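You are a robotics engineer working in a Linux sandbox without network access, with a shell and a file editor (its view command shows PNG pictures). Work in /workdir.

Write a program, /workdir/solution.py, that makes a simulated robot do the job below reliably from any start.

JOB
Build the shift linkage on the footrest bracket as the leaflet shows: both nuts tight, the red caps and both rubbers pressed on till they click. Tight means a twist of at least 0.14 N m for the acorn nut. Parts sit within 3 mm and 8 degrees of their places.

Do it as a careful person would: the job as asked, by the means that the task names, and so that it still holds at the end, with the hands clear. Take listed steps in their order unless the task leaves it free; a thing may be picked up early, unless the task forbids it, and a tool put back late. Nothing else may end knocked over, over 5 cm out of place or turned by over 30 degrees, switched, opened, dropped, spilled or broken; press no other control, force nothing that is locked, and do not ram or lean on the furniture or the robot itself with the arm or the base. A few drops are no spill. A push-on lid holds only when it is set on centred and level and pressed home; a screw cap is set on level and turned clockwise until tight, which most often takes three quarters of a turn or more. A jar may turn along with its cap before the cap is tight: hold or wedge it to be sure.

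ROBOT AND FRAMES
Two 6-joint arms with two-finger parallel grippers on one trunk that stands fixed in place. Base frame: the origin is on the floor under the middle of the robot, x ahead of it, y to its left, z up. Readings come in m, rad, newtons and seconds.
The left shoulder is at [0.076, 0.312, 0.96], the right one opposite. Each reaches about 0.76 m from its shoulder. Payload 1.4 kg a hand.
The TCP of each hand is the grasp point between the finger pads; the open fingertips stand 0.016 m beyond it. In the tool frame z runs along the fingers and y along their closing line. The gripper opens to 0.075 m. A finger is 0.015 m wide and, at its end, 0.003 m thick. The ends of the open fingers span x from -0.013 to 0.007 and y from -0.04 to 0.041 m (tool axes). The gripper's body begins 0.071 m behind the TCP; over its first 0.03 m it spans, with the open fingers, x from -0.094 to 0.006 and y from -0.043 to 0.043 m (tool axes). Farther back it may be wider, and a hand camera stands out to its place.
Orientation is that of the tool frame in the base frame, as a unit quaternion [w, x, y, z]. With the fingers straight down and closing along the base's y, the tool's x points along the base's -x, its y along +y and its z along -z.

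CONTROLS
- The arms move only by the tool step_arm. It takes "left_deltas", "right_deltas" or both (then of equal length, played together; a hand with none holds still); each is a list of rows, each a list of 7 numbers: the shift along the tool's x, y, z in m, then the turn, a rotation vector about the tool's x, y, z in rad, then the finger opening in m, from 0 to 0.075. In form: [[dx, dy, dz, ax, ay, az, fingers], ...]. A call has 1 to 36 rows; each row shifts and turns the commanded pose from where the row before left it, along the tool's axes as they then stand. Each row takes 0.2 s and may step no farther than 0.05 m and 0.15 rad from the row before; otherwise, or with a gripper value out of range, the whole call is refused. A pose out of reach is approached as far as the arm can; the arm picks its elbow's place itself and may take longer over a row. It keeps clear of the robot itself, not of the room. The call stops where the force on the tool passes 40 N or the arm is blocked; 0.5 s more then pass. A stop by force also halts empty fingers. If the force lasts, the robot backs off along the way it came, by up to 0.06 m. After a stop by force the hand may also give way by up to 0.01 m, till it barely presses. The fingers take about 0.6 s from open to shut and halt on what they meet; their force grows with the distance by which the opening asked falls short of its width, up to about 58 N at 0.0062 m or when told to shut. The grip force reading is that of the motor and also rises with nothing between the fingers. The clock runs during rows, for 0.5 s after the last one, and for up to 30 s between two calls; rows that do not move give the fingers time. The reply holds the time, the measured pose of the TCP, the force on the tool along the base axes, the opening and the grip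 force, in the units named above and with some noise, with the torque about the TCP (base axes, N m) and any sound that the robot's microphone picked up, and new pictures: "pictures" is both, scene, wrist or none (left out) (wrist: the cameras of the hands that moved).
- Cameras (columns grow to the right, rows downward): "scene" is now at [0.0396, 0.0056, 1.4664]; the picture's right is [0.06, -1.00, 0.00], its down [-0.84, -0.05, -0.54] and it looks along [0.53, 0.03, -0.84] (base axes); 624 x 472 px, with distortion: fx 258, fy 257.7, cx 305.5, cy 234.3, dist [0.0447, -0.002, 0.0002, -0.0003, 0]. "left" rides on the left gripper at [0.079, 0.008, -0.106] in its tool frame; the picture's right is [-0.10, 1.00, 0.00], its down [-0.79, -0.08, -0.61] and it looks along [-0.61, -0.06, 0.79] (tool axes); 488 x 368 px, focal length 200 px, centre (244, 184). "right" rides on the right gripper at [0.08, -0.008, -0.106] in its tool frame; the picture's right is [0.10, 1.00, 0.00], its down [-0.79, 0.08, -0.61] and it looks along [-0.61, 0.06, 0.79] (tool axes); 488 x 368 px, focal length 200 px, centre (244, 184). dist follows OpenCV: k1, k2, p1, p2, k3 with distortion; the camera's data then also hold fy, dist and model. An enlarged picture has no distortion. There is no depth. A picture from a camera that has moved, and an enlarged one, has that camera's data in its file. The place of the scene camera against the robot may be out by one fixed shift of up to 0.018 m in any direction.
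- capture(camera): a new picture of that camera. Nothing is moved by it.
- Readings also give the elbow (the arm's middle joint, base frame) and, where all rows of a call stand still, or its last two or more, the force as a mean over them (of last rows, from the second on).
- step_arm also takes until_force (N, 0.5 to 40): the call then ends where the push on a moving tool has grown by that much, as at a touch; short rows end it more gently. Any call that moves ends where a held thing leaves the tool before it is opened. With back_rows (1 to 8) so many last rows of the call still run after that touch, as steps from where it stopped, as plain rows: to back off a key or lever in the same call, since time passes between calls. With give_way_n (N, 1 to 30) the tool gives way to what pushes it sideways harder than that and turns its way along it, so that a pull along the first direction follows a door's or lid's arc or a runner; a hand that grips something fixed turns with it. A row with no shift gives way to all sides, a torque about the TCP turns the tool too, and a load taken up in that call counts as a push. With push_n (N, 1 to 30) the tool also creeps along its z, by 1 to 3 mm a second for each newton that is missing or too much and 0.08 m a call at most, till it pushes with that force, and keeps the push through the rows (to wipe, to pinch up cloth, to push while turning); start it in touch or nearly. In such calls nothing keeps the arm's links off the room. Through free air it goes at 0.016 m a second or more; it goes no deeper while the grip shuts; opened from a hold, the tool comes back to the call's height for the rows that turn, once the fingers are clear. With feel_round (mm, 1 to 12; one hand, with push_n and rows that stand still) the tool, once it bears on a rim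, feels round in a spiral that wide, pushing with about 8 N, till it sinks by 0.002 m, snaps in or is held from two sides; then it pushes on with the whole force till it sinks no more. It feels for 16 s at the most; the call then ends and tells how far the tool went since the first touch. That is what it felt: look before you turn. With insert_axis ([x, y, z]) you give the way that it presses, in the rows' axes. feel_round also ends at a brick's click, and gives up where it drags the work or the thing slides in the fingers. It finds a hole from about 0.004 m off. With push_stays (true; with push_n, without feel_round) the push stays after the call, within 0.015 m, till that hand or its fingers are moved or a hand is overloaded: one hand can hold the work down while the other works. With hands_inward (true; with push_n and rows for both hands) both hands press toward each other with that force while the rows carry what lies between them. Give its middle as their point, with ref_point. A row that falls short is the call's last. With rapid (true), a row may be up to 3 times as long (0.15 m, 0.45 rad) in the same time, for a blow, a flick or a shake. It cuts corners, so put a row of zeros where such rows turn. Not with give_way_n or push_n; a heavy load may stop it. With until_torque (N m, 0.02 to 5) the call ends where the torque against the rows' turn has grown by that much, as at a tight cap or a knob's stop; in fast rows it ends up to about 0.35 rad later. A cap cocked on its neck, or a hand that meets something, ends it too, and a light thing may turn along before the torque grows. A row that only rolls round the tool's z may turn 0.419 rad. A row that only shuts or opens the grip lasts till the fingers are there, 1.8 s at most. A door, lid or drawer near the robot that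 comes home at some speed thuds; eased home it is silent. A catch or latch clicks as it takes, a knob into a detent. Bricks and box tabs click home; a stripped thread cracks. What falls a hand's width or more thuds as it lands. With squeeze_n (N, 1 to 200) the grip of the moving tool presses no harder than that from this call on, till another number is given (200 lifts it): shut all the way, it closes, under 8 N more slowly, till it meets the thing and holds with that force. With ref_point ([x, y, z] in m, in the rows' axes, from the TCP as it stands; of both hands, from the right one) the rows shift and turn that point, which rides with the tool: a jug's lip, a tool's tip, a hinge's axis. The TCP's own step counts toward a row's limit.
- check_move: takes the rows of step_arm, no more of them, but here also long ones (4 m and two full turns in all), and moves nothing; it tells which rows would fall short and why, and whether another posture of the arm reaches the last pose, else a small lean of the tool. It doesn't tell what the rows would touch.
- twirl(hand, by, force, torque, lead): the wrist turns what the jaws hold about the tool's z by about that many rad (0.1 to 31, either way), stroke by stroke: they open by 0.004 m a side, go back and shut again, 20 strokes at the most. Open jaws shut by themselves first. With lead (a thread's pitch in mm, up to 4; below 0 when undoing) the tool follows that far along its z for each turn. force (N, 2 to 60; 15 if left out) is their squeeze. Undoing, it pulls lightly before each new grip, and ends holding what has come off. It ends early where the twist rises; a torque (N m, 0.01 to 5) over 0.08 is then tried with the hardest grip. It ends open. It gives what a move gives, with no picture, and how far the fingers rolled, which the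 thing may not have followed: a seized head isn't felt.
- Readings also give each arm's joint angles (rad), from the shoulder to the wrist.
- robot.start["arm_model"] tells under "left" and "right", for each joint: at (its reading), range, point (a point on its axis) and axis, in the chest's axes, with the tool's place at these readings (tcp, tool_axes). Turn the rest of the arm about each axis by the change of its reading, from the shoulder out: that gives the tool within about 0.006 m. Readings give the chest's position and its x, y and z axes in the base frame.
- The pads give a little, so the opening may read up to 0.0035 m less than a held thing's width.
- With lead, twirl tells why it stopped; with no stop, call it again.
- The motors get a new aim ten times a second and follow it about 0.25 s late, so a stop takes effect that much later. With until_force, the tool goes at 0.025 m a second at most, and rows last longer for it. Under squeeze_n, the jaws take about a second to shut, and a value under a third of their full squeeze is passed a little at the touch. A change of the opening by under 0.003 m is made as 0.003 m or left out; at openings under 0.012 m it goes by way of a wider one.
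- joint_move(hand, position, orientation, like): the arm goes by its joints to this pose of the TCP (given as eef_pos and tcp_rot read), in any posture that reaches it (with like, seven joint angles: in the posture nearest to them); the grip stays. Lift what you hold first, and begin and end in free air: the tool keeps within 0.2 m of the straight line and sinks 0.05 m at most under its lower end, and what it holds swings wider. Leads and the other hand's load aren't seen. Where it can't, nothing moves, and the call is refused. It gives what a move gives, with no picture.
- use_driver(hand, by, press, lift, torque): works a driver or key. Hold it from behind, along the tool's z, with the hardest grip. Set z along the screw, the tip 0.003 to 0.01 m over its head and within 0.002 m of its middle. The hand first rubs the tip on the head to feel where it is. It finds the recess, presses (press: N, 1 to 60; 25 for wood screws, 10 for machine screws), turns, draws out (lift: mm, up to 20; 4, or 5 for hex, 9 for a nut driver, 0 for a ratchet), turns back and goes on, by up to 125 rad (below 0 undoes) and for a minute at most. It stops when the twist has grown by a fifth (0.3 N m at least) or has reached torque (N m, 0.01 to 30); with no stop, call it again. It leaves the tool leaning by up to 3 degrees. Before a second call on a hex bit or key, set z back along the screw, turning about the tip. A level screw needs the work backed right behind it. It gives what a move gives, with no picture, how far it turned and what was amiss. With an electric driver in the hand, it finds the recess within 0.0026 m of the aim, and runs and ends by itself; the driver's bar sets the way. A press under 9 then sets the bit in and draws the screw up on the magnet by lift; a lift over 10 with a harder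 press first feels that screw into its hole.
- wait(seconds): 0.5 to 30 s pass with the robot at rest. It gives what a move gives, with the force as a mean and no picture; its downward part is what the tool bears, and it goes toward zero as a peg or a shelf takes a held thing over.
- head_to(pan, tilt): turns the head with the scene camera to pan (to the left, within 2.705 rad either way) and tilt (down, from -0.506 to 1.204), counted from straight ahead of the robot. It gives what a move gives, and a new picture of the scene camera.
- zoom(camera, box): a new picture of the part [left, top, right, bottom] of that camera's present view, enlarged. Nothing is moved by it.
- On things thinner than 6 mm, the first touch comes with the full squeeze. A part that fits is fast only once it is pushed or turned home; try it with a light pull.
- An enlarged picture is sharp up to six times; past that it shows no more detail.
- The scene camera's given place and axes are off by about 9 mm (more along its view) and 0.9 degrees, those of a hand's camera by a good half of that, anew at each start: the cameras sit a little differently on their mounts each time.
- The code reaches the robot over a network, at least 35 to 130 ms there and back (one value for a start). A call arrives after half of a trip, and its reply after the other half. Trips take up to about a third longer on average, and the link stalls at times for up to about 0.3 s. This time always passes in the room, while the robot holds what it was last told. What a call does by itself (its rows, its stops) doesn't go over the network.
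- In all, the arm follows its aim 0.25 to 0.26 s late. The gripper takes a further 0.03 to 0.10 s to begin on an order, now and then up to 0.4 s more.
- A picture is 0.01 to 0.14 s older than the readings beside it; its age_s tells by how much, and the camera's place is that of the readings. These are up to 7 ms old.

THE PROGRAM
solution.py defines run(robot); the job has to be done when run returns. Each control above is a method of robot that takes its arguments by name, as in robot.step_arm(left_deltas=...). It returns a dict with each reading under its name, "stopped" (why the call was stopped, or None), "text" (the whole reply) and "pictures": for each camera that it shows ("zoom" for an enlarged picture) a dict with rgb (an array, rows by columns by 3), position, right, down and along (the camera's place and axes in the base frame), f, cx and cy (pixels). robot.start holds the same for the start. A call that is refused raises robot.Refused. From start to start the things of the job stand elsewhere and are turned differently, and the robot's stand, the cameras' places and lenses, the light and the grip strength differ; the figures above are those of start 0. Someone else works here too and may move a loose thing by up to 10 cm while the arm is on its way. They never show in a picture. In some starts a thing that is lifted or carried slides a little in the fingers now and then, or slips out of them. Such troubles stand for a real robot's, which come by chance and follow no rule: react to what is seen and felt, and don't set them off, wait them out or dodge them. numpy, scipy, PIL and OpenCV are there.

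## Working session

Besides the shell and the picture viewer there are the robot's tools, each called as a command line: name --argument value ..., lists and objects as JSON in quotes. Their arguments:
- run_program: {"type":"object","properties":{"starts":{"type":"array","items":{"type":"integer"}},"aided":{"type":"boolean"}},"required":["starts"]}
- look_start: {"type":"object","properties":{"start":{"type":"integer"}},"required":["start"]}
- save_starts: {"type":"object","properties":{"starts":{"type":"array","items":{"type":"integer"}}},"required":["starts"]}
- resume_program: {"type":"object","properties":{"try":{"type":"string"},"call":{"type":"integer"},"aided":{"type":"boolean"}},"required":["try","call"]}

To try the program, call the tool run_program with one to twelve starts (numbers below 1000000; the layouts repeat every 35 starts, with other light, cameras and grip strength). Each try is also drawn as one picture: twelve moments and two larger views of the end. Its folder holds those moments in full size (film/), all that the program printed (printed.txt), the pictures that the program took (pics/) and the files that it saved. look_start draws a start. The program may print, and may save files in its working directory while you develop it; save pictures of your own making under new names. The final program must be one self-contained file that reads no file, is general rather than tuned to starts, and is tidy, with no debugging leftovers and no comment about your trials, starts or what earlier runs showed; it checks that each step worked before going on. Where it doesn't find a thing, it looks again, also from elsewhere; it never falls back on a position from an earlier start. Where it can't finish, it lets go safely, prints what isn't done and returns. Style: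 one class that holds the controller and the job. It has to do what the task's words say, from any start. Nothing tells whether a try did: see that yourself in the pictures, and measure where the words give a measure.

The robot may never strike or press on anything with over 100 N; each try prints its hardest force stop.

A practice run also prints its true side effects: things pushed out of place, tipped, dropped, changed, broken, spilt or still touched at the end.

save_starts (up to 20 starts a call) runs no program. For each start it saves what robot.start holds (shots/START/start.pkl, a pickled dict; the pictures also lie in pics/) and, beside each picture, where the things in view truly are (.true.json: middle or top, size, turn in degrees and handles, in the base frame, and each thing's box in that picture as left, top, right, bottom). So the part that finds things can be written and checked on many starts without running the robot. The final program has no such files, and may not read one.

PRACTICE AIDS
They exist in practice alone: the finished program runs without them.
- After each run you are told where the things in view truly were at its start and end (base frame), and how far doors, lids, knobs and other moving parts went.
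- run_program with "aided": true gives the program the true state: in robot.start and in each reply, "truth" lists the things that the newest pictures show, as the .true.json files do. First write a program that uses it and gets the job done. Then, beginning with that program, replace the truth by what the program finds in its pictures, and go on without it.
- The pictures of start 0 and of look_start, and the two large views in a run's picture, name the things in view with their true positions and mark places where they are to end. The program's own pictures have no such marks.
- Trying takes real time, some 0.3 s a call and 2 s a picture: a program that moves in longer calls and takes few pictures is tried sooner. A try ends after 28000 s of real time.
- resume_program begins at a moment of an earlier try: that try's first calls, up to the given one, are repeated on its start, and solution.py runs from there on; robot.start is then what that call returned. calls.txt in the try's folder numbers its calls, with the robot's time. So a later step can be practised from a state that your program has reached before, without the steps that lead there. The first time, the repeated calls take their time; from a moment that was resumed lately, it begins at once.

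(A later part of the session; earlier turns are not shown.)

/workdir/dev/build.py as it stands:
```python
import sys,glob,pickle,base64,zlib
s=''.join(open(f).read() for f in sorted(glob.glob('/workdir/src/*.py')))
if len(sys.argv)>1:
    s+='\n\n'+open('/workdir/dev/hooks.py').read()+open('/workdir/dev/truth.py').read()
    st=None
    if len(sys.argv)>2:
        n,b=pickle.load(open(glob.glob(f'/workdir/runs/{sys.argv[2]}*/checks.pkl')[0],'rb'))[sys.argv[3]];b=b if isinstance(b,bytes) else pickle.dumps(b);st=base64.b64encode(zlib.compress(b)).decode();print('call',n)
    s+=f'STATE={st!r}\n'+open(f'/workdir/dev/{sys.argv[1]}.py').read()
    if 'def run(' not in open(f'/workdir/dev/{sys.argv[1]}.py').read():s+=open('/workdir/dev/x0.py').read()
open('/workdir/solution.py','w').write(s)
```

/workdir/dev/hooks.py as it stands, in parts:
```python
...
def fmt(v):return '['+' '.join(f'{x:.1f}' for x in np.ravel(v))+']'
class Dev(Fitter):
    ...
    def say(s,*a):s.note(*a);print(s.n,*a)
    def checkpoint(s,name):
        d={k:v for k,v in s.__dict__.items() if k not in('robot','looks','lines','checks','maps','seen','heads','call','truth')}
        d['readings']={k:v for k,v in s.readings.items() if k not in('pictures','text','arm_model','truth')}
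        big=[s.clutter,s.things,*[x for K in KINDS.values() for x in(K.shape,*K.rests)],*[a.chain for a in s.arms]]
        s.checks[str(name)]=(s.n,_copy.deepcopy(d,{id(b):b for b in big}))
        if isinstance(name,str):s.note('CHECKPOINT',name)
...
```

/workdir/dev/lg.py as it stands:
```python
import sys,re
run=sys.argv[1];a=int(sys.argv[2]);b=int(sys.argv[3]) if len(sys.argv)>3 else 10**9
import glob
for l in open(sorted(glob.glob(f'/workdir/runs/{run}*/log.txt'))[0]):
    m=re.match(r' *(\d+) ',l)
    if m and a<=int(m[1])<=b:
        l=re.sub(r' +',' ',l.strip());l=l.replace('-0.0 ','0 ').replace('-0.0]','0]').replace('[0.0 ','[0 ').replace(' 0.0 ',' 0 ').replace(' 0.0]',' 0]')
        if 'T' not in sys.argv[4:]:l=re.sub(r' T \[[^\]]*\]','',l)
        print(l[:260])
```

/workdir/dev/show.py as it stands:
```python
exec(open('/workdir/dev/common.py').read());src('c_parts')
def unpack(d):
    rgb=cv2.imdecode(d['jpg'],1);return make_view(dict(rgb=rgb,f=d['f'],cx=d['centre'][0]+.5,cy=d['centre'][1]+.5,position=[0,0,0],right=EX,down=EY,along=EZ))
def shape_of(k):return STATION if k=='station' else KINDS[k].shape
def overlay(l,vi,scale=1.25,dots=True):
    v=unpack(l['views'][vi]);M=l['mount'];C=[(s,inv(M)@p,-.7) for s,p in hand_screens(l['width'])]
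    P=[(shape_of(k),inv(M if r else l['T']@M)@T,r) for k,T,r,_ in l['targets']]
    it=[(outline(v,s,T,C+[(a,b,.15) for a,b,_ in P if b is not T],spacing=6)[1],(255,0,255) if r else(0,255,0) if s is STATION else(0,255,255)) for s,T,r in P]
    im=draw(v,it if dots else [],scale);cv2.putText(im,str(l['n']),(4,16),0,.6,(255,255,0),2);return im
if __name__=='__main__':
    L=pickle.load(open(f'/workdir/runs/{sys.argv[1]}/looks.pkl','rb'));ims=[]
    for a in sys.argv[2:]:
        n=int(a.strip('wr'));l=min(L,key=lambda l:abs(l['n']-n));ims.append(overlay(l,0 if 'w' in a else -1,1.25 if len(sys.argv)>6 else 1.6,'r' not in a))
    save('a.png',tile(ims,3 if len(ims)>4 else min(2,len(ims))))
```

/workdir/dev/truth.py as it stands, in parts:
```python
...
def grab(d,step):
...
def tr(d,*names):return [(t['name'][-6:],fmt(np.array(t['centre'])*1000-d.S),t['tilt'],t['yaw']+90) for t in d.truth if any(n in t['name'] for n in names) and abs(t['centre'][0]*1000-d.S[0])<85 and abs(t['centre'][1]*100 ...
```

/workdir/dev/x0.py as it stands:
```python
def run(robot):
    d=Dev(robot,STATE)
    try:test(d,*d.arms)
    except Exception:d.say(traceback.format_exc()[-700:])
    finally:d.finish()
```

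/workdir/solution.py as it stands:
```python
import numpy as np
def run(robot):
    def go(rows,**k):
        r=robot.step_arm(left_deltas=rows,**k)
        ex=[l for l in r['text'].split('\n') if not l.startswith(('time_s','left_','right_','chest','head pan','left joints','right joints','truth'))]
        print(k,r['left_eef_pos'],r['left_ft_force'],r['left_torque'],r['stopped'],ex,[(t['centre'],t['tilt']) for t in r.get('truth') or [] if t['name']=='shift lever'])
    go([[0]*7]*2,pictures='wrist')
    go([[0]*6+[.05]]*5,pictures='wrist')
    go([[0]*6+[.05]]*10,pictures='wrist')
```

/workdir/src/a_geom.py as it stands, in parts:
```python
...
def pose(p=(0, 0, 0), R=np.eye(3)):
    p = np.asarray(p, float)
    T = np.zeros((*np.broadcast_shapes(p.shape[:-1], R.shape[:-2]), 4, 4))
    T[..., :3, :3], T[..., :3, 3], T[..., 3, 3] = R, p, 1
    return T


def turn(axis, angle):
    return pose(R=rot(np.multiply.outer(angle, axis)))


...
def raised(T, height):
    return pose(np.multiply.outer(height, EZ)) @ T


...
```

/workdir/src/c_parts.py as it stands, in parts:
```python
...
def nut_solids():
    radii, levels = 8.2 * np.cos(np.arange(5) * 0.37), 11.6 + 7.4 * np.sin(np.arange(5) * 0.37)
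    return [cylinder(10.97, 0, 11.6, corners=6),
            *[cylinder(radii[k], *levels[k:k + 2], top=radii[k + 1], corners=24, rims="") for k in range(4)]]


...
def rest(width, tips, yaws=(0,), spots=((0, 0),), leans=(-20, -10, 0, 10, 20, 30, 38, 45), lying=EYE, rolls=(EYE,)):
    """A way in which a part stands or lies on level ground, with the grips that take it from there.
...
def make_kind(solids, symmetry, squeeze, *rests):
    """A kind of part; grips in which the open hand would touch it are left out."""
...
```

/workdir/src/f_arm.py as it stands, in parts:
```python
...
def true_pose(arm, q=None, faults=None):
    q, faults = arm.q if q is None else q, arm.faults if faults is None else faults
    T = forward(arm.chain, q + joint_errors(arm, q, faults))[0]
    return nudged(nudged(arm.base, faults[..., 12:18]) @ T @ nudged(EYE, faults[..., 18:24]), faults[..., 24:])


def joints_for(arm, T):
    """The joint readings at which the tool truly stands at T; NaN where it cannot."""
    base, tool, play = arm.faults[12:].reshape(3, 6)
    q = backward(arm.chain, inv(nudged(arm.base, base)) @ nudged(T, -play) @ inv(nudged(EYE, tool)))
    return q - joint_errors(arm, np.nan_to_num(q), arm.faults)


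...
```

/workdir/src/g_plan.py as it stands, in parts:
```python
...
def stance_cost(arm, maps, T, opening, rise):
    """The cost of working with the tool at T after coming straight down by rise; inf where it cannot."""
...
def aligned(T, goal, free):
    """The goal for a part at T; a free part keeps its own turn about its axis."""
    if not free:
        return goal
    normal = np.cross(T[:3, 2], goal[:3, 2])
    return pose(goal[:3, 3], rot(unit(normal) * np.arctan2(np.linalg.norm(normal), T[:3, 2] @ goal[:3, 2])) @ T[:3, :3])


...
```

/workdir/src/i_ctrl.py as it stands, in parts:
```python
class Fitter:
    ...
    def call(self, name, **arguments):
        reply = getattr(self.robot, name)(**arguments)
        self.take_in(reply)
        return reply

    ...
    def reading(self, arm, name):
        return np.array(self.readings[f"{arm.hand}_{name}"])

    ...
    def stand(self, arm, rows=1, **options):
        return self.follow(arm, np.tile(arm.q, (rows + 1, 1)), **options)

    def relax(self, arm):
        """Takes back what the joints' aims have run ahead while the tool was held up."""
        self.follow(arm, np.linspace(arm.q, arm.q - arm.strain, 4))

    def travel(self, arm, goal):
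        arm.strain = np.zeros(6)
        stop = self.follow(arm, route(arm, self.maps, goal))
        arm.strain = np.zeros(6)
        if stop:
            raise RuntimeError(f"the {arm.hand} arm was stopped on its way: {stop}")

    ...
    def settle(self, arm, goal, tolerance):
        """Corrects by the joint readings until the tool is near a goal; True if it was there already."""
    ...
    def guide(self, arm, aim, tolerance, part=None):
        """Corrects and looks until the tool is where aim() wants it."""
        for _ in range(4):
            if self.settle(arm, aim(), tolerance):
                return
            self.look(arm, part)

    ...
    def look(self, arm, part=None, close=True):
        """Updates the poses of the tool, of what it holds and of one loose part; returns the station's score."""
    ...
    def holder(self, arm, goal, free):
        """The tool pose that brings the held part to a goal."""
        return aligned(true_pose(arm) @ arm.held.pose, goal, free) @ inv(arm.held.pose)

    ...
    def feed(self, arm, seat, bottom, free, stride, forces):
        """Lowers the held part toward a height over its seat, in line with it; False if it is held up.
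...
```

View /workdir/start0/pics/000_scene.png

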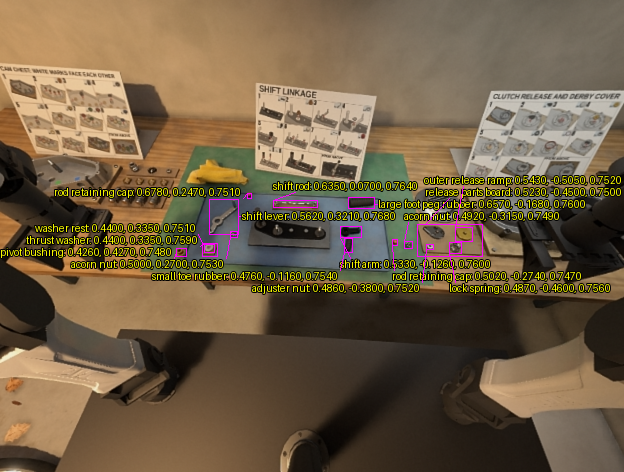

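```bash
cd /workdir && python3 dev/lg.py 028 465 500 T; ls tmp | head -50; ls runs/028_start1; du -sh runs
```

```text
465 look sc 0.75/1315 d [-0.5 -0.4 -0.4 0 0.1 0] built 0.00 0.58 0.43 0.00 lv 2.4 held 0.54 slid [0.1 -0.2 -0.5 -0.2 -1.2 0.6] at [-5.7 38.9 59.3] tilt [0.4 0.1] yaw -120.9 TRUE [-6.0 39.0 68.0] t1 y239.0
466 step l 1 cmd [0.3 0.7 0] at [-5.0 40.4 77.1] F [0.8 -0.2 0.1] T [0.01 0.03 0. ] w 18.6/26
468 look sc 0.75/1328 d [-0.1 0.1 0.5 0 0.0 0] built 0.00 0.56 0.36 0.00 lv 2.5 held 0.52 slid [0.1 -0.2 -0.4 -0.1 -1.1 0.3] at [-5.4 39.6 59.2] tilt [0.4 0.1] yaw -120.6 TRUE [-5.0 40.0 68.0] t1 y239.0
469 step l 1 cmd [0.2 0.2 -2.5] at [-4.6 40.6 76.5] F [-0.5 0.2 -0.6] T [0.01 0.01 0.03] w 18.6/26
471 look sc 0.75/1337 d [0 -0.2 0 0.1 0 0] built 0.00 0.60 0.32 0.00 lv 2.5 held 0.53 slid [0.1 -0.2 -0.4 -0.1 -1.1 0.3] at [-4.8 39.5 58.1] tilt [0.1 0.2] yaw -120.6 TRUE [-5.0 40.0 67.0] t1 y240.0
472 step l 1 cmd [-0.2 0.3 -2.5] at [-3.4 41.2 75.9] F [0.4 0.1 -0.8] T [0.03 0.04 0.01] w 18.6/25
474 look sc 0.75/1320 d [0 0.3 0.2 0 0 0] built 0.00 0.60 0.40 0.00 lv 2.5 held 0.48 slid [0.1 -0.2 -0.4 -0.1 -1.1 0.3] at [-3.5 40.6 57.7] tilt [0 0.3] yaw -120.5 TRUE [-4.0 41.0 67.0] t1 y240.0
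475 step l 1 cmd [-0.9 -0.5 -2.5] at [-4.3 41.9 73.6] F [1.1 -0.1 0.1] T [ 0.02 -0.01 0.01] w 18.6/26
477 look sc 0.76/1339 d [0.1 0.4 0 0 0.1 0] built 0.00 0.61 0.41 0.00 lv 2.5 held 0.39 slid [0.1 -0.2 -0.4 -0.1 -1.1 0.3] at [-4.3 41.4 55.2] tilt [-0.1 0.2] yaw -120.5 TRUE [-5.0 40.0 64.0] t4 y242.0
478 step l 1 cmd [-0.4 -1.0 -2.5] at [-4.4 40.8 72.8] F [1.8 -0.6 1.9] T [ 0.1 0.1 -0.06] w 18.3/30
480 look sc 0.75/1351 d [0.4 1.4 -0.2 0 0 0.2] built 0.00 0.61 0.47 0.00 lv 2.5 held 0.44 slid [0.1 -0.2 -0.4 -0.1 -1.1 0.3] at [-4.1 41.3 54.2] tilt [-0.2 0.2] yaw -120.5 TRUE [-5.0 40.0 63.0] t0 y241.0
481 step l 1 cmd [-1.7 0.3 -2.5] at [-4.3 42.2 72.2] F [-1.3 0.5 2.0] T [ 0.05 0. -0.05] w 18.3/29
483 look sc 0.75/1337 d [0.3 -0.1 0.4 -0.1 0 0] built 0.00 0.61 0.46 0.00 lv 2.5 held 0.48 slid [0.1 -0.2 -0.4 -0.1 -1.1 0.3] at [-4.1 41.4 54.1] tilt [-0.2 0.1] yaw -120.3 TRUE [-5.0 40.0 63.0] t0 y241.0
484 step l 1 cmd [-1.7 0.2 -2.5] at [-3.9 42.5 72.4] F [-1.4 1.0 3.2] T [0.17 0.06 0.02] w 18.3/29
486 look sc 0.77/1343 d [-0.1 -0.3 0.1 0.1 -0.1 -0.1] built 0.00 0.62 0.49 0.00 lv 2.5 held 0.47 slid [0.1 -0.2 -0.4 -0.1 -1.1 0.3] at [-4.1 41.4 54.1] tilt [-0.2 0.2] yaw -120.2 TRUE [-5.0 40.0 63.0] t0 y241.0
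487 step l 1 cmd [-1.7 0.2 -2.5] at [-4.1 41.8 72.5] F [1.0 1.3 4.7] T [ 0.11 0.04 -0.02] w 18.3/29
489 look sc 0.75/1339 d [0.1 0.4 0 -0.1 0 0.1] built 0.00 0.63 0.50 0.00 lv 2.5 held 0.46 slid [0.1 -0.2 -0.4 -0.1 -1.1 0.3] at [-4.1 41.4 54.1] tilt [-0.2 0.1] yaw -120.2 TRUE [-5.0 40.0 63.0] t0 y241.0
490 step l 1 cmd [-1.7 0.2 -2.5] at [-4.1 42.2 72.1] F [-0.8 1.6 3.9] T [-0.13 -0.05 -0.04] w 18.3/29
492 look sc 0.75/1336 d [0.1 -0.1 0.5 0 -0.1 0] built 0.00 0.60 0.41 0.00 lv 2.5 held 0.45 slid [0.1 -0.2 -0.4 -0.1 -1.1 0.3] at [-4.1 41.4 54.2] tilt [-0.1 0] yaw -120.0 TRUE [-5.0 40.0 63.0] t0 y241.0
492 [0.1 0. 0. 0. 0. 0.2 0.2 0.3 0.3 0.6 inf inf inf inf inf inf inf inf inf inf inf inf inf 0.1]
a.png
b.png
fing.pkl
hands0.pkl
hands1.pkl
heads.pkl
o0
o1
obs2.pkl
s0.png
s1.png
s10.png
s11.png
s12.png
s13.png
s14.png
s15.png
s16.png
s17.png
s18.png
s19.png
s2.png
s3.png
s4.png
s5.png
s6.png
s7.png
s8.png
s9.png
scene.pkl
calls.txt
checks.pkl
film
film.png
heads.pkl
log.txt
looks.pkl
pics
printed.txt
solution.py
1.1G	runs
```

```bash
cd /workdir && rm -rf runs/0{0,1}*/pics runs/02[0-7]*/pics runs/old*/*/pics; python3 dev/lg.py 028 396 464 | grep -v "look\|step" | head -20
cat > dev/x3.py <<'EOF'
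def test(d,L,R):
    step=STEPS[4]
    KINDS['nut']=make_kind(nut_solids(), 6, 30, rest(19, [2.5, 5],leans=(0,)))
    d.built['lever'].pose=pose([-5,40,31.8])@turn(EY,4*DEG)@turn(EZ,2.4*DEG)
    plan,a,seat=grab(d,step)
    c=seat[:3,3];A=np.arange(-12,12)*15*DEG
    Ts=pose(c)@turn(EZ,A)@pose(-c)@plan.place
    cost=stance_cost(a,d.maps,Ts,27,20);d.say(cost.round(1), np.nan_to_num(joints_for(a,Ts)[:,5]).round(1))
    w=np.array([np.roll(cost,k) for k in range(-4,5)]).sum(0);T=Ts[w.argmin()];d.say(w.argmin(),w.min())
    d.travel(a,raised(T,step.rise));d.look(a)
    d.guide(a,lambda:d.holder(a,raised(seat,step.entry+3.5),True),(1,1.5,.01));a.held.doubt=None
    d.feed(a,lambda:seat,0,True,2.5,(1,5))
    d.checkpoint('on');d.say(tr(d,'acorn','lever','washer'),a.q)
    for by in (1,2,4):
        t0=d.readings['time_s']
        r=d.call('twirl',hand=a.hand,by=by,force=15,torque=0.2,lead=1.5)
        d.say(r['text'][-400:],d.readings['time_s']-t0,a.q);a.held=None;a.opening=1000*d.reading(a,'width');d.look(a);d.say(tr(d,'acorn','lever','washer'))
EOF
python3 dev/build.py x3 025 end
```

```text
404 PICK nut left cost 0.03 direct from [6.0 170.0 0] z [-1.5 -0.9 -9.8] x [-8.4 -5.1 1.7] place z [0.9 1.5 -9.8] x [4.9 8.5 1.7] open 34
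411 the nut is not where it was seen
420 PICK nut left cost 0 direct from [94.0 202.0 0] z [0 0 -10.0] x [-8.7 5.0 0] place z [0 0 -10.0] x [5.0 8.7 0] open 34
call 396
```

resume_program --try "025_start1" --call 396 --aided true

```text
start 1: the program ran to its end; ended at 575 s after 109 calls; force stops 0; side effects: none; picture: runs/029_start1/film.png
truly, at the start (base frame, m): pivot bushing middle [0.385, 0.429, 0.748], turned 31.0 degrees; shift lever middle [0.462, 0.321, 0.768], turned -105.0 degrees; thrust washer middle [0.34, 0.335, 0.759], turned -90.0 degrees; shift arm middle [0.438, -0.101, 0.76], turned 99.0 degrees; shift rod middle [0.535, 0.07, 0.764], turned -90.0 degrees; acorn nut middle [0.421, 0.25, 0.753], turned 61.0 degrees; acorn nut middle [0.354, -0.307, 0.749], turned 111.0 degrees; rod retaining cap middle [0.54, 0.25, 0.751], turned -90.0 degrees; rod retaining cap middle [0.446, -0.184, 0.751], turned 149.0 degrees; small toe rubber middle [0.61, -0.109, 0.75], turned -8.0 degrees; large foot peg rubber middle [0.48, -0.228, 0.76], turned 95.0 degrees; footrest bracket middle [0.415, 0.08, 0.797], turned -90.0 degrees; blue job tray middle [0.44, 0.08, 0.746], turned -90.0 degrees; washer rest middle [0.34, 0.335, 0.751], turned -90.0 degrees; adjuster nut middle [0.386, -0.38, 0.752], turned -90.0 degrees; rod rest middle [0.535, 0.07, 0.752], turned -90.0 degrees
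truly, at the end (base frame, m): shift lever middle [0.426, 0.107, 0.797], turned -98.0 degrees; thrust washer middle [0.41, 0.12, 0.789], turned 140.0 degrees; shift arm middle [0.392, -0.02, 0.786], turned -90.0 degrees; shift rod middle [0.535, 0.07, 0.764], turned -90.0 degrees; acorn nut middle [0.41, 0.12, 0.806], turned 11.0 degrees; acorn nut middle [0.354, -0.307, 0.749], turned 111.0 degrees; rod retaining cap middle [0.54, 0.25, 0.751], turned -90.0 degrees; rod retaining cap middle [0.446, -0.184, 0.751], turned 149.0 degrees; small toe rubber middle [0.61, -0.109, 0.75], turned -8.0 degrees; large foot peg rubber middle [0.48, -0.228, 0.76], turned 95.0 degrees; footrest bracket middle [0.415, 0.08, 0.797], turned -90.0 degrees; blue job tray middle [0.44, 0.08, 0.746], turned -90.0 degrees; rod rest middle [0.535, 0.07, 0.752], turned -90.0 degrees; washer rest middle [0.34, 0.335, 0.751], turned -90.0 degrees; lock spring middle [0.387, -0.46, 0.756], turned -90.0 degrees; adjuster nut middle [0.386, -0.38, 0.752], turned -90.0 degrees
411 the nut is not where it was seen
466 [inf inf inf inf inf inf inf inf inf inf inf 0.1 0.  0.  0.  0.  0.  0.2 0.2 0.3 0.3 0.5 inf inf] [ 1.3  1.6  1.9  2.2  2.4  2.7  3.  -3.  -2.7 -2.4 -2.1 -1.8 -1.6 -1.3 -1.1 -0.8 -0.6 -0.3 -0.1  0.1  0.4  0.6  0.8  1.1]
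466 15 0.8541239682065722
496 [(' lever', '[13.0 30.0 54.0]', 5, 3.0), ('washer', '[-5.0 40.0 45.0]', 5, 240.0), ('rn nut', '[-5.0 40.0 63.0]', 0, 105.0)] [ 0.56  0.73  1.5   0.91  1.56 -0.81]
497  0.7, 0.9]
right_mean force: [0.19, -0.08, -0.06]
right_torque: [-0.02, 0.01, 0.0]
right_width: 0.0406
right_grip_force: 0.0
right_joint angles: [-0.819, 0.113, 0.0, 1.632, 1.393, 1.566, -0.321]
right_elbow: [0.0939, -0.3359, 1.2217]
chest position: [0.0001, 0.0001, 0.96]
chest axes: [[1.0, 0.0, 0.0], [0.0, 1.0, 0.0], [0.0, 0.0, 1.0]]
head pan, tilt: [0.148, 0.979]
fingers rolled: 0.995
strokes: 2 37.0 [ 0.54  0.75  1.48  0.93  1.55 -0.74]
499 [(' lever', '[11.0 28.0 54.0]', 5, -6.0), ('washer', '[-5.0 40.0 45.0]', 5, 232.0), ('rn nut', '[-5.0 40.0 63.0]', 0, 50.0)]
500 , 0.2, -0.5]
right_mean force: [0.03, -0.2, 0.12]
right_torque: [-0.01, 0.0, -0.02]
right_width: 0.0406
right_grip_force: 0.1
right_joint angles: [-0.82, 0.112, 0.0, 1.632, 1.393, 1.564, -0.319]
right_elbow: [0.0939, -0.3359, 1.2217]
chest position: [0.0001, 0.0001, 0.96]
chest axes: [[1.0, 0.0, 0.0], [0.0, 1.0, 0.0], [0.0, 0.0, 1.0]]
head pan, tilt: [0.148, 0.979]
fingers rolled: 1.466
strokes: 3 66.0 [ 0.59  0.62  1.69  0.86  1.55 -1.71]
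502 [(' lever', '[11.0 27.0 53.0]', 7, -7.0), ('washer', '[-5.0 40.0 45.0]', 7, 231.0), ('rn nut', '[-5.0 40.0 63.0]', 0, -33.0)]
503 2, -0.2]
right_mean force: [0.14, -0.25, -0.02]
right_torque: [-0.01, -0.02, -0.01]
right_width: 0.0406
right_grip_force: 0.0
right_joint angles: [-0.82, 0.112, 0.0, 1.632, 1.395, 1.564, -0.319]
right_elbow: [0.0939, -0.3359, 1.2217]
chest position: [0.0001, 0.0001, 0.96]
chest axes: [[1.0, 0.0, 0.0], [0.0, 1.0, 0.0], [0.0, 0.0, 1.0]]
head pan, tilt: [0.148, 0.979]
fingers rolled: 3.997
strokes: 4 64.70000000000005 [ 0.53  0.76  1.47  0.93  1.53 -0.68]
505 [(' lever', '[11.0 27.0 53.0]', 7, -8.0), ('washer', '[-5.0 40.0 45.0]', 7, 230.0), ('rn nut', '[-5.0 40.0 62.0]', 0, 101.0)]
```

```bash
cd /workdir && python3 dev/lg.py 029 484 510 T; grep -n "twirl" runs/029*/calls.txt; grep -a "twir" runs/029*/log.txt | cut -c150-
```

```text
484 look sc 0.78/1027 d [-0.3 0 0.1 0 0.0 0] built 0.00 0.58 0.58 0.00 lv 3.2 held 0.48 slid [0.8 0 0.1 0 0.1 -0.1] at [-4.9 39.6 53.2] tilt [-0.1 -0.1] yaw 105.7 TRUE [-5.0 40.0 63.0] t0 y105.0
485 step l 1 cmd [0 0.3 -2.5] at [-4.6 38.7 71.9] F [1.0 -0.7 2.4] T [-0.06 0.15 -0.01] w 18.3/26
487 look sc 0.80/1039 d [-0.1 0 0.1 0 0 0] built 0.00 0.62 0.64 0.00 lv 3.1 held 0.46 slid [0.8 0 0.1 0 0.1 -0.1] at [-4.9 39.6 53.2] tilt [-0.1 -0.1] yaw 105.7 TRUE [-5.0 40.0 63.0] t0 y105.0
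488 step l 1 cmd [-0.9 0.1 -2.5] at [-4.2 39.8 72.3] F [2.1 -1.7 3.1] T [-0.01 0.1 0.07] w 18.3/26
490 look sc 0.80/1037 d [-0.5 -1.0 -0.3 0.1 0 -0.1] built 0.00 0.61 0.69 0.00 lv 3.2 held 0.49 slid [0.8 0 0.1 0 0.1 -0.1] at [-4.9 39.6 53.3] tilt [-0.1 0] yaw 105.7 TRUE [-5.0 40.0 63.0] t0 y105.0
491 step l 1 cmd [-0.9 0.2 -2.5] at [-5.0 38.6 71.6] F [1.4 -2.0 4.8] T [-0.03 0.22 0. ] w 18.3/26
493 look sc 0.78/1029 d [0.2 0.2 0.4 -0.1 0 0.1] built 0.00 0.60 0.70 0.00 lv 3.2 held 0.47 slid [0.8 0 0.1 0 0.1 -0.1] at [-4.9 39.6 53.3] tilt [-0.2 -0.1] yaw 105.7 TRUE [-5.0 40.0 63.0] t0 y105.0
494 step l 1 cmd [-0.9 0.2 -2.4] at [-5.0 38.5 71.7] F [-0.1 0.5 3.6] T [ 0.01 0.09 -0.01] w 18.3/26
496 look sc 0.78/1037 d [0.3 0.3 0.3 0 -0.1 0] built 0.00 0.60 0.77 0.00 lv 3.2 held 0.50 slid [0.8 0 0.1 0 0.1 -0.1] at [-4.9 39.6 53.2] tilt [-0.2 0] yaw 105.7 TRUE [-5.0 40.0 63.0] t0 y105.0
496 CHECKPOINT on
496 [(' lever', '[13.0 30.0 54.0]', 5, 3.0), ('washer', '[-5.0 40.0 45.0]', 5, 240.0), ('rn nut', '[-5.0 40.0 63.0]', 0, 105.0)] [ 0.56 0.73 1.5 0.91 1.56 -0.81]
497 twir l 1 cmd [0 0 0] at [-5.2 43.1 67.8] F [-0.2 -0.2 0.3] T [0.03 0. 0.04] w 75.1/0 {'hand': 'left', 'by': 1, 'force': 15, 'torque': 0.2, 'lead': 1.5} fingers rolled: 0.995 strokes: 2
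497 0.7, 0.9]
499 look sc 0.72/1065 d [-0.5 -0.7 -0.3 -0.2 0 0] built 0.00 0.30 0.39 0.00 lv 3.2
499 [(' lever', '[11.0 28.0 54.0]', 5, -6.0), ('washer', '[-5.0 40.0 45.0]', 5, 232.0), ('rn nut', '[-5.0 40.0 63.0]', 0, 50.0)]
500 twir l 1 cmd [0 0 0] at [-5.0 39.0 71.2] F [-1.0 0.5 1.2] T [ 0.02 0.01 -0.01] w 74.5/0 {'hand': 'left', 'by': 2, 'force': 15, 'torque': 0.2, 'lead': 1.5} fingers rolled: 1.466 strokes: 3
500 , 0.2, -0.5]
502 look sc 0.73/1154 d [-0.4 0.2 -0.1 0 -0.2 0.1] built 0.00 0.29 0.41 0.00 lv 3.2
502 [(' lever', '[11.0 27.0 53.0]', 7, -7.0), ('washer', '[-5.0 40.0 45.0]', 7, 231.0), ('rn nut', '[-5.0 40.0 63.0]', 0, -33.0)]
503 twir l 1 cmd [0 0 0] at [-6.8 41.7 67.0] F [-0.3 -0.4 -0.5] T [0. 0.02 0.01] w 74.8/0 {'hand': 'left', 'by': 4, 'force': 15, 'torque': 0.2, 'lead': 1.5} fingers rolled: 3.997 strokes: 4
503 2, -0.2]
505 look sc 0.71/1048 d [-0.5 -0.5 0.4 -0.3 0 0] built 0.00 0.28 0.32 0.00 lv 3.2
505 [(' lever', '[11.0 27.0 53.0]', 7, -8.0), ('washer', '[-5.0 40.0 45.0]', 7, 230.0), ('rn nut', '[-5.0 40.0 62.0]', 0, 101.0)]
497:497 442.9 s twirl
500:500 508.9 s twirl
503:503 573.6 s twirl
2, 'lead': 1.5}  fingers rolled: 0.995 strokes: 2
0.2, 'lead': 1.5}  fingers rolled: 1.466 strokes: 3
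.2, 'lead': 1.5}  fingers rolled: 3.997 strokes: 4
```

```bash
cd /workdir && python3 dev/show.py 029_start1 496r 499r 502r 505r
```

```text
(no output)
```

View /workdir/tmp/a.png

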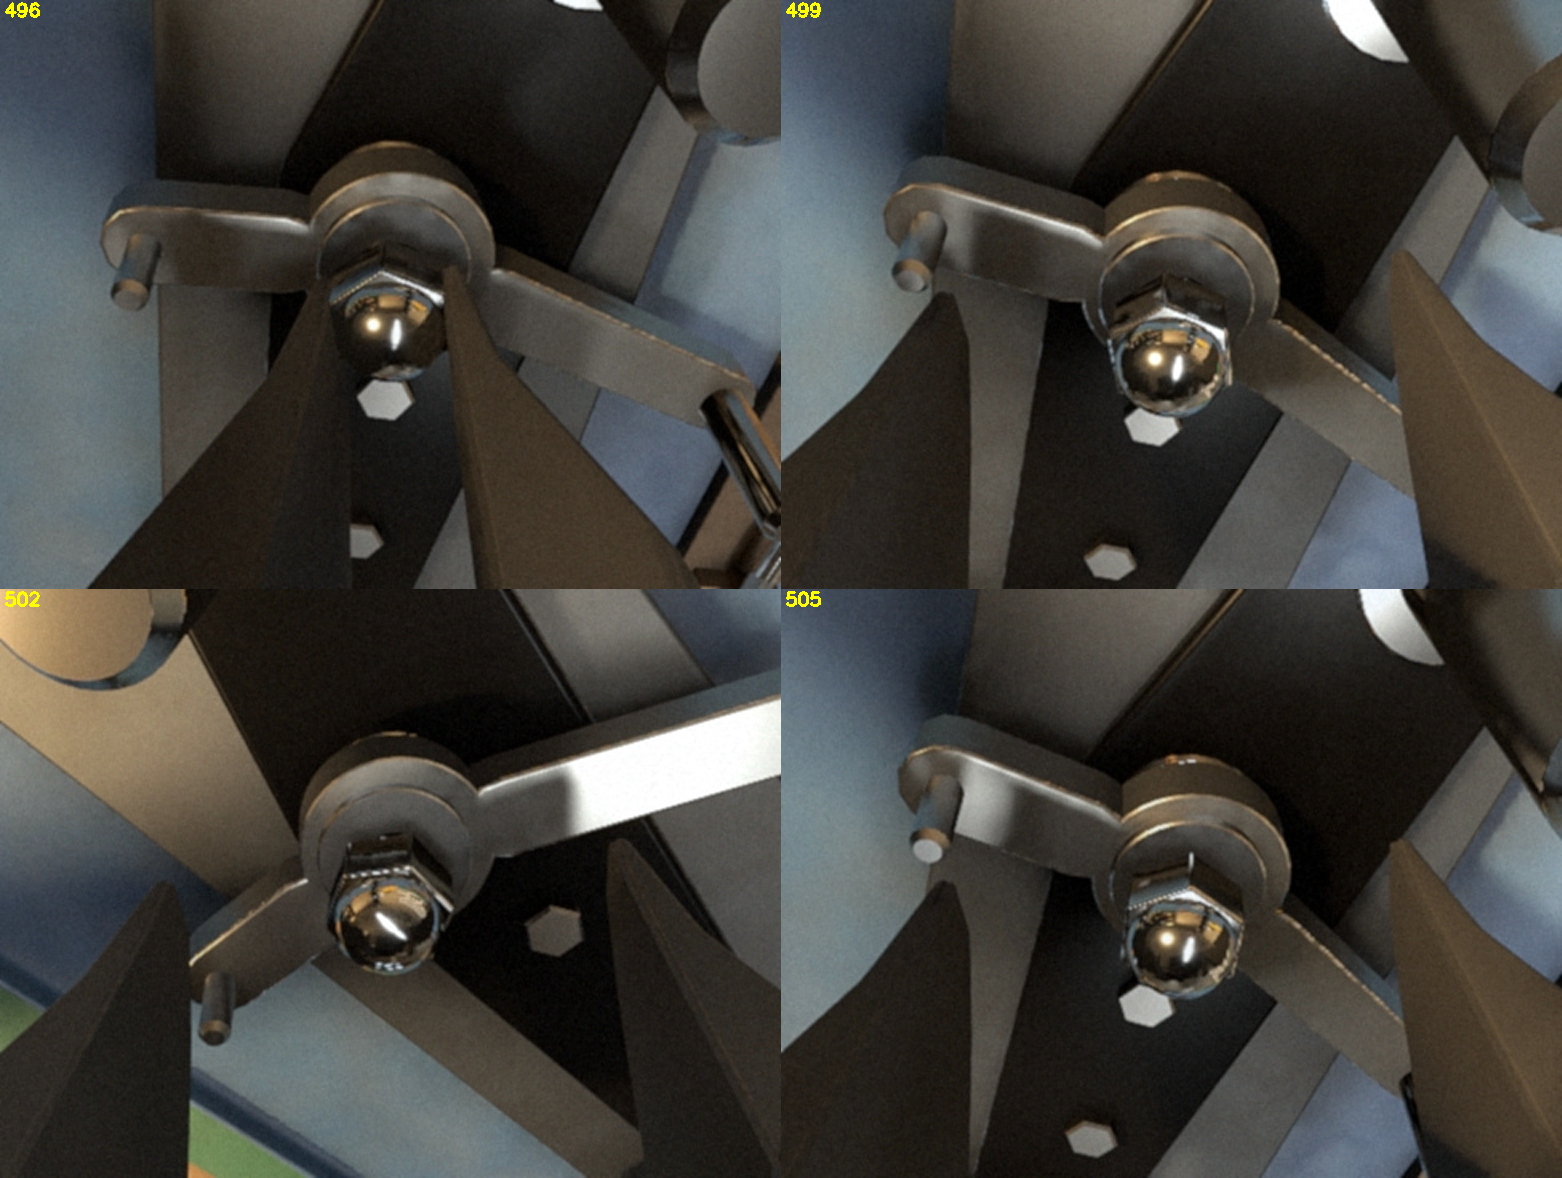

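```bash
cd /workdir && cat > dev/x4.py <<'EOF'
def roll(d,a,angle,rate,opening,first=0,**o):
    n=int(np.ceil(abs(angle)/rate));rows=[[0,0,0,0,0,0,opening/1000]]*first+[[0,0,0,0,0,angle/n,opening/1000]]*n
    return d.call('step_arm',**{a.hand+'_deltas':rows},**o)
def test(d,L,R):
    a=L;seat=pose([*PIVOT,45]);grip=a.held.pose
    d.built['lever'].pose=pose([-5,40,31.8])@turn(EY,4*DEG)@turn(EZ,2.4*DEG)
    d.relax(a);z=53.3;q0=a.q[5]-60*DEG
    r=roll(d,a,60*DEG,.3,0,squeeze_n=15,until_torque=.12)
    for k in range(24):
        a.held=None;a.opening=30
        roll(d,a,q0-a.q[5],.41,30,first=1)
        if k%2==0:
            d.look(a);d.settle(a,aligned(true_pose(a)@grip,raised(seat,z-45),True)@inv(grip),(1.5,1.5,.015))
        d.stand(a);q=a.q[5];t0=d.readings['time_s']
        r=roll(d,a,120*DEG,.3,0,first=1,until_torque=.12);z=max(z-.5*(a.q[5]-q)/120/DEG,45)
        d.call('capture',camera='left')
        d.say(k,round((a.q[5]-q)/DEG),r['stopped'],d.reading(a,'torque')[2],d.reading(a,'width'),fmt(true_pose(a)[:3,3]),[x[1:] for x in tr(d,'acorn','lever')]);d.checkpoint(f's{k}')
        if r['stopped'] and z<46:break
EOF
python3 dev/build.py x4 029 on
```

```text
call 496
```

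resume_program --try "029_start1" --call 496 --aided true

```text
start 1: the program ran to its end; ended at 560 s after 168 calls; force stops 0; side effects: sl nut1 is still touched; picture: runs/030_start1/film.png
truly, at the start (base frame, m): pivot bushing middle [0.385, 0.429, 0.748], turned 31.0 degrees; shift lever middle [0.462, 0.321, 0.768], turned -105.0 degrees; thrust washer middle [0.34, 0.335, 0.759], turned -90.0 degrees; shift arm middle [0.438, -0.101, 0.76], turned 99.0 degrees; shift rod middle [0.535, 0.07, 0.764], turned -90.0 degrees; acorn nut middle [0.421, 0.25, 0.753], turned 61.0 degrees; acorn nut middle [0.354, -0.307, 0.749], turned 111.0 degrees; rod retaining cap middle [0.54, 0.25, 0.751], turned -90.0 degrees; rod retaining cap middle [0.446, -0.184, 0.751], turned 149.0 degrees; small toe rubber middle [0.61, -0.109, 0.75], turned -8.0 degrees; large foot peg rubber middle [0.48, -0.228, 0.76], turned 95.0 degrees; footrest bracket middle [0.415, 0.08, 0.797], turned -90.0 degrees; blue job tray middle [0.44, 0.08, 0.746], turned -90.0 degrees; washer rest middle [0.34, 0.335, 0.751], turned -90.0 degrees; adjuster nut middle [0.386, -0.38, 0.752], turned -90.0 degrees; rod rest middle [0.535, 0.07, 0.752], turned -90.0 degrees
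truly, at the end (base frame, m): shift lever middle [0.428, 0.11, 0.797], turned -87.0 degrees; thrust washer middle [0.411, 0.12, 0.788], turned 150.0 degrees; shift arm middle [0.392, -0.02, 0.786], turned -90.0 degrees; shift rod middle [0.535, 0.07, 0.764], turned -90.0 degrees; acorn nut middle [0.41, 0.12, 0.807], turned -57.0 degrees; acorn nut middle [0.354, -0.307, 0.749], turned 111.0 degrees; rod retaining cap middle [0.446, -0.184, 0.751], turned 149.0 degrees; small toe rubber middle [0.61, -0.109, 0.75], turned -8.0 degrees; large foot peg rubber middle [0.48, -0.228, 0.76], turned 95.0 degrees; footrest bracket middle [0.415, 0.08, 0.797], turned -90.0 degrees; blue job tray middle [0.44, 0.08, 0.746], turned -90.0 degrees; rod rest middle [0.535, 0.07, 0.752], turned -90.0 degrees; washer rest middle [0.34, 0.335, 0.751], turned -90.0 degrees; lock spring middle [0.387, -0.46, 0.756], turned -90.0 degrees; adjuster nut middle [0.386, -0.38, 0.752], turned -90.0 degrees; release parts board middle [0.423, -0.45, 0.75], turned -90.0 degrees
ne 0.01 0.0186 [-5.2 40.0 71.1] [('[13.0 30.0 54.0]', 5, 3.0), ('[-5.0 40.0 63.0]', 0, 33.0)]
509 1 0 None 0.02 0.0186 [-6.1 38.6 69.3] [('[13.0 30.0 54.0]', 5, 3.0), ('[-5.0 40.0 63.0]', 0, 33.0)]
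516 2 0 None 0.03 0.0186 [-7.2 38.8 71.7] [('[13.0 30.0 54.0]', 5, 3.0), ('[-5.0 40.0 63.0]', 0, 33.0)]
520 3 0 None 0.01 0.0183 [-8.8 37.4 73.1] [('[13.0 30.0 54.0]', 5, 3.0), ('[-5.0 40.0 63.0]', 0, 33.0)]
532 4 0 None -0.03 0.0183 [-7.8 38.9 71.5] [('[13.0 30.0 54.0]', 5, 3.0), ('[-5.0 40.0 63.0]', 0, 33.0)]
536 5 0 None 0.04 0.0183 [-7.9 38.1 72.1] [('[13.0 30.0 54.0]', 5, 3.0), ('[-5.0 40.0 63.0]', 0, 33.0)]
547 6 0 None 0.0 0.0183 [-7.6 39.5 72.4] [('[13.0 30.0 54.0]', 5, 3.0), ('[-5.0 40.0 63.0]', 0, 32.0)]
551 7 0 None 0.0 0.0183 [-7.9 38.1 72.3] [('[13.0 30.0 54.0]', 5, 3.0), ('[-5.0 40.0 63.0]', 0, 32.0)]
560 8 0 None 0.0 0.0183 [-8.3 39.1 72.1] [('[13.0 30.0 54.0]', 5, 3.0), ('[-5.0 40.0 63.0]', 0, 32.0)]
564 9 0 None 0.05 0.0183 [-8.4 38.2 72.1] [('[13.0 30.0 54.0]', 5, 3.0), ('[-5.0 40.0 63.0]', 0, 32.0)]
573 10 0 None -0.03 0.0186 [-7.1 39.2 73.0] [('[13.0 30.0 54.0]', 5, 3.0), ('[-5.0 40.0 63.0]', 0, 32.0)]
577 11 0 None 0.03 0.0183 [-7.1 38.8 73.4] [('[13.0 30.0 54.0]', 5, 3.0), ('[-5.0 40.0 63.0]', 0, 32.0)]
588 12 0 None 0.02 0.0183 [-7.2 39.7 72.5] [('[13.0 30.0 54.0]', 5, 3.0), ('[-5.0 40.0 63.0]', 0, 32.0)]
592 13 0 None 0.01 0.0183 [-7.8 38.4 73.2] [('[13.0 30.0 54.0]', 5, 3.0), ('[-5.0 40.0 63.0]', 0, 33.0)]
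599 14 0 None -0.03 0.0183 [-7.9 39.0 73.0] [('[13.0 30.0 54.0]', 5, 3.0), ('[-5.0 40.0 63.0]', 0, 32.0)]
603 15 0 None 0.01 0.0183 [-7.8 38.4 73.2] [('[13.0 30.0 54.0]', 5, 3.0), ('[-5.0 40.0 63.0]', 0, 32.0)]
615 16 0 None 0.0 0.0183 [-8.6 38.8 71.9] [('[13.0 30.0 54.0]', 5, 3.0), ('[-5.0 40.0 63.0]', 0, 33.0)]
619 17 0 None -0.01 0.0183 [-8.7 38.1 72.9] [('[13.0 30.0 54.0]', 5, 3.0), ('[-5.0 40.0 63.0]', 0, 33.0)]
631 18 0 None 0.01 0.0183 [-7.3 39.9 71.6] [('[13.0 30.0 54.0]', 5, 3.0), ('[-5.0 40.0 63.0]', 0, 33.0)]
635 19 0 None -0.04 0.0183 [-7.7 38.3 72.0] [('[13.0 30.0 54.0]', 5, 3.0), ('[-5.0 40.0 63.0]', 0, 33.0)]
644 20 0 None 0.01 0.0183 [-7.6 38.9 72.3] [('[13.0 30.0 53.0]', 6, 3.0), ('[-5.0 40.0 63.0]', 0, 33.0)]
648 21 0 None 0.0 0.0186 [-7.2 38.7 72.7] [('[13.0 30.0 53.0]', 6, 3.0), ('[-5.0 40.0 63.0]', 0, 32.0)]
660 22 0 None -0.02 0.0183 [-7.5 39.0 73.0] [('[13.0 30.0 53.0]', 6, 3.0), ('[-5.0 40.0 63.0]', 0, 32.0)]
664 23 0 None 0.0 0.0183 [-7.5 38.3 73.8] [('[13.0 30.0 53.0]', 6, 3.0), ('[-5.0 40.0 63.0]', 0, 33.0)]
```

```bash
cd /workdir && python3 dev/lg.py 030 496 512 T; grep -a "step" runs/030*/log.txt | sed -n 2,7p | cut -c100-
```

```text
497 step l 3 cmd [2.8 -1.4 8.4] at [-4.5 38.2 72.6] F [2.3 -0.7 2.0] T [-0.06 -0.04 -0.06] w 18.3/26
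498 step l 4 cmd [0 0 0] at [-5.0 40.2 71.9] F [1.0 -1.9 2.6] T [-0.04 0.14 0.03] w 18.6/19 {'squeeze_n': 15, 'until_torque': 0.12}
499 step l 2 cmd [0 0 0] at [-5.1 41.0 70.0] F [-0.4 0.3 -0.3] T [-0.03 -0.01 -0.03] w 29.6/0
501 look sc 0.76/1183 d [-1.1 -1.2 0 -0.1 -0.3 -0.1] built 0.00 0.80 0.45 0.75 lv 2.7
502 step l 1 cmd [0.4 -0.2 1.3] at [-5.7 39.2 71.2] F [-1.0 1.1 -0.6] T [ 0.01 0.01 -0.01] w 29.6/0
503 step l 1 cmd [0 0 0] at [-5.5 39.2 71.2] F [-0.8 0 -0.6] T [-0.03 0. -0.01] w 29.6/0
504 step l 8 cmd [0 0 0] at [-5.2 40.0 71.1] F [1.3 -0.3 0.5] T [-0.03 0. 0.01] w 18.6/16 {'until_torque': 0.12} left hand out of reach, approached as far as the arm can: row 3 (row 3: joint 6 at its end (1 is at the shoulder); short by 0.001 m and 0.297 rad)
505 0 -14 None 0.01 0.0186 [-5.2 40.0 71.1] [('[13.0 30.0 54.0]', 5, 3.0), ('[-5.0 40.0 63.0]', 0, 33.0)]
505 CHECKPOINT s0
506 step l 2 cmd [0 0 0] at [-5.5 39.7 70.7] F [0.6 -0.1 1.3] T [ 0.01 -0.03 0.02] w 29.6/0 left hand out of reach, approached as far as the arm can: row 2 (row 2: joint 6 at its end (1 is at the shoulder); short by 0.001 m and 0.175 rad)
507 step l 1 cmd [0 0 0] at [-5.5 39.7 70.7] F [0.5 -1.0 -0.6] T [0.03 0.01 0.03] w 29.6/0
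508 step l 8 cmd [0 0 0] at [-6.1 38.6 69.3] F [0.1 0.2 -0.4] T [-0.13 0.02 0.02] w 18.6/17 {'until_torque': 0.12} left hand out of reach, approached as far as the arm can: row 2 (row 2: joint 6 at its end (1 is at the shoulder); short by 0.001 m and 0.297 rad
509 1 0 None 0.02 0.0186 [-6.1 38.6 69.3] [('[13.0 30.0 54.0]', 5, 3.0), ('[-5.0 40.0 63.0]', 0, 33.0)]
509 CHECKPOINT s1
510 step l 2 cmd [0 0 0] at [-6.5 37.8 69.1] F [0.9 -0.2 -0.6] T [ 0. -0.01 -0.01] w 29.6/0 left hand out of reach, approached as far as the arm can: row 2 (row 2: joint 6 at its end (1 is at the shoulder); short by 0.001 m and 0.192 rad)
512 look sc 0.78/1194 d [0.5 1.2 -0.1 0.1 0.1 0.2] built 0.00 0.75 0.44 0.43 lv 2.9
9 {'squeeze_n': 15, 'until_torque': 0.12}  
0   
/0   
0   
6 {'until_torque': 0.12}  left hand out of reach, approached as far as the arm can: row 3 (row 3: joint 6 at its end (1 is at the shoulder); short by 0.001 m and 0.297 rad)
   left hand out of reach, approached as far as the arm can: row 2 (row 2: joint 6 at its end (1 is at the shoulder); short by 0.001 m and 0.175 rad)
```

```bash
cd /workdir && sed -i 's/q0=a.q\[5\]-60\*DEG/q0=a.q[5]+60*DEG/; s/roll(d,a,q0-a.q\[5\]/roll(d,a,a.q[5]-q0/; s/(a.q\[5\]-q)/(q-a.q[5])/g; s/d.relax(a);z=53.3/a.strain=np.zeros(6);z=53.3/' dev/x4.py && python3 dev/build.py x4 029 on
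```

```text
call 496
```

resume_program --try "029_start1" --call 496 --aided true

```text
start 1: the program ran to its end; ended at 544 s after 101 calls; force stops 0; side effects: sl nut1 is still touched; picture: runs/031_start1/film.png
truly, at the start (base frame, m): pivot bushing middle [0.385, 0.429, 0.748], turned 31.0 degrees; shift lever middle [0.462, 0.321, 0.768], turned -105.0 degrees; thrust washer middle [0.34, 0.335, 0.759], turned -90.0 degrees; shift arm middle [0.438, -0.101, 0.76], turned 99.0 degrees; shift rod middle [0.535, 0.07, 0.764], turned -90.0 degrees; acorn nut middle [0.421, 0.25, 0.753], turned 61.0 degrees; acorn nut middle [0.354, -0.307, 0.749], turned 111.0 degrees; rod retaining cap middle [0.54, 0.25, 0.751], turned -90.0 degrees; rod retaining cap middle [0.446, -0.184, 0.751], turned 149.0 degrees; small toe rubber middle [0.61, -0.109, 0.75], turned -8.0 degrees; large foot peg rubber middle [0.48, -0.228, 0.76], turned 95.0 degrees; footrest bracket middle [0.415, 0.08, 0.797], turned -90.0 degrees; blue job tray middle [0.44, 0.08, 0.746], turned -90.0 degrees; washer rest middle [0.34, 0.335, 0.751], turned -90.0 degrees; adjuster nut middle [0.386, -0.38, 0.752], turned -90.0 degrees; rod rest middle [0.535, 0.07, 0.752], turned -90.0 degrees
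truly, at the end (base frame, m): shift lever middle [0.426, 0.111, 0.798], turned -88.0 degrees; thrust washer middle [0.41, 0.12, 0.787], turned 113.0 degrees; shift arm middle [0.392, -0.02, 0.786], turned -90.0 degrees; shift rod middle [0.535, 0.07, 0.764], turned -90.0 degrees; acorn nut middle [0.41, 0.12, 0.798], turned 9.0 degrees; acorn nut middle [0.354, -0.307, 0.749], turned 111.0 degrees; rod retaining cap middle [0.446, -0.184, 0.751], turned 149.0 degrees; small toe rubber middle [0.61, -0.109, 0.75], turned -8.0 degrees; large foot peg rubber middle [0.48, -0.228, 0.76], turned 95.0 degrees; footrest bracket middle [0.415, 0.08, 0.797], turned -90.0 degrees; blue job tray middle [0.44, 0.08, 0.746], turned -90.0 degrees; rod rest middle [0.535, 0.07, 0.752], turned -90.0 degrees; washer rest middle [0.34, 0.335, 0.751], turned -90.0 degrees; lock spring middle [0.387, -0.46, 0.756], turned -90.0 degrees; adjuster nut middle [0.386, -0.38, 0.752], turned -90.0 degrees; release parts board middle [0.423, -0.45, 0.75], turned -90.0 degrees
506 0 113 None 0.03 0.0186 [-4.6 41.7 72.7] [('[14.0 30.0 53.0]', 10, 4.0), ('[-5.0 40.0 62.0]', 0, -77.0)]
510 1 113 None 0.05 0.0186 [-4.4 41.9 74.5] [('[14.0 30.0 53.0]', 10, 4.0), ('[-5.0 40.0 62.0]', 0, 164.0)]
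517 2 112 None 0.03 0.0186 [-5.0 41.0 71.2] [('[14.0 30.0 53.0]', 10, 4.0), ('[-5.0 40.0 61.0]', 0, 44.0)]
521 3 112 None 0.05 0.0186 [-5.3 40.4 70.7] [('[14.0 30.0 53.0]', 10, 4.0), ('[-5.0 40.0 61.0]', 0, -76.0)]
527 4 113 None 0.05 0.0186 [-5.1 40.6 69.5] [('[14.0 30.0 53.0]', 10, 4.0), ('[-5.0 40.0 60.0]', 0, 165.0)]
531 5 112 None 0.06 0.0186 [-4.9 40.5 70.6] [('[14.0 30.0 53.0]', 10, 4.0), ('[-5.0 40.0 60.0]', 0, 44.0)]
539 6 113 None 0.05 0.0186 [-5.0 40.8 68.9] [('[14.0 30.0 53.0]', 10, 4.0), ('[-5.0 40.0 59.0]', 0, -76.0)]
543 7 113 None 0.02 0.0186 [-5.3 40.2 68.5] [('[14.0 30.0 53.0]', 10, 4.0), ('[-5.0 40.0 59.0]', 0, 164.0)]
549 8 112 None 0.0 0.0186 [-4.6 41.6 68.7] [('[14.0 30.0 53.0]', 10, 4.0), ('[-5.0 40.0 58.0]', 0, 44.0)]
553 9 113 None 0.03 0.0186 [-4.5 41.3 67.3] [('[14.0 30.0 53.0]', 10, 4.0), ('[-5.0 40.0 58.0]', 0, -76.0)]
560 10 113 None 0.03 0.0186 [-4.6 41.4 66.9] [('[13.0 31.0 53.0]', 9, 4.0), ('[-5.0 40.0 57.0]', 0, 164.0)]
564 11 113 None 0.03 0.0186 [-4.8 40.9 66.6] [('[13.0 31.0 53.0]', 8, 4.0), ('[-5.0 40.0 57.0]', 0, 44.0)]
571 12 112 None 0.05 0.0186 [-5.0 41.4 65.8] [('[12.0 31.0 53.0]', 7, 4.0), ('[-5.0 40.0 56.0]', 0, -76.0)]
575 13 113 None 0.06 0.0186 [-4.8 41.5 64.7] [('[12.0 31.0 54.0]', 5, 3.0), ('[-5.0 40.0 56.0]', 0, 164.0)]
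581 14 112 None 0.02 0.0186 [-4.6 41.4 65.2] [('[12.0 31.0 54.0]', 4, 3.0), ('[-5.0 40.0 55.0]', 0, 44.0)]
585 15 112 None 0.04 0.0186 [-4.8 41.2 65.6] [('[11.0 31.0 54.0]', 2, 3.0), ('[-5.0 40.0 55.0]', 0, -76.0)]
593 16 113 None 0.05 0.0186 [-4.9 41.5 62.8] [('[11.0 31.0 54.0]', 0, 2.0), ('[-5.0 40.0 54.0]', 0, 164.0)]
597 17 57 stopped in row 7 (left hand): the torque grew by the amount asked; the commanded pose is now the measured one -0.16 0.0188 [-5.9 40.7 64.2] [('[11.0 31.0 54.0]', 0, 2.0), ('[-5.0 40.0 54.0]', 0, 99.0)]
```

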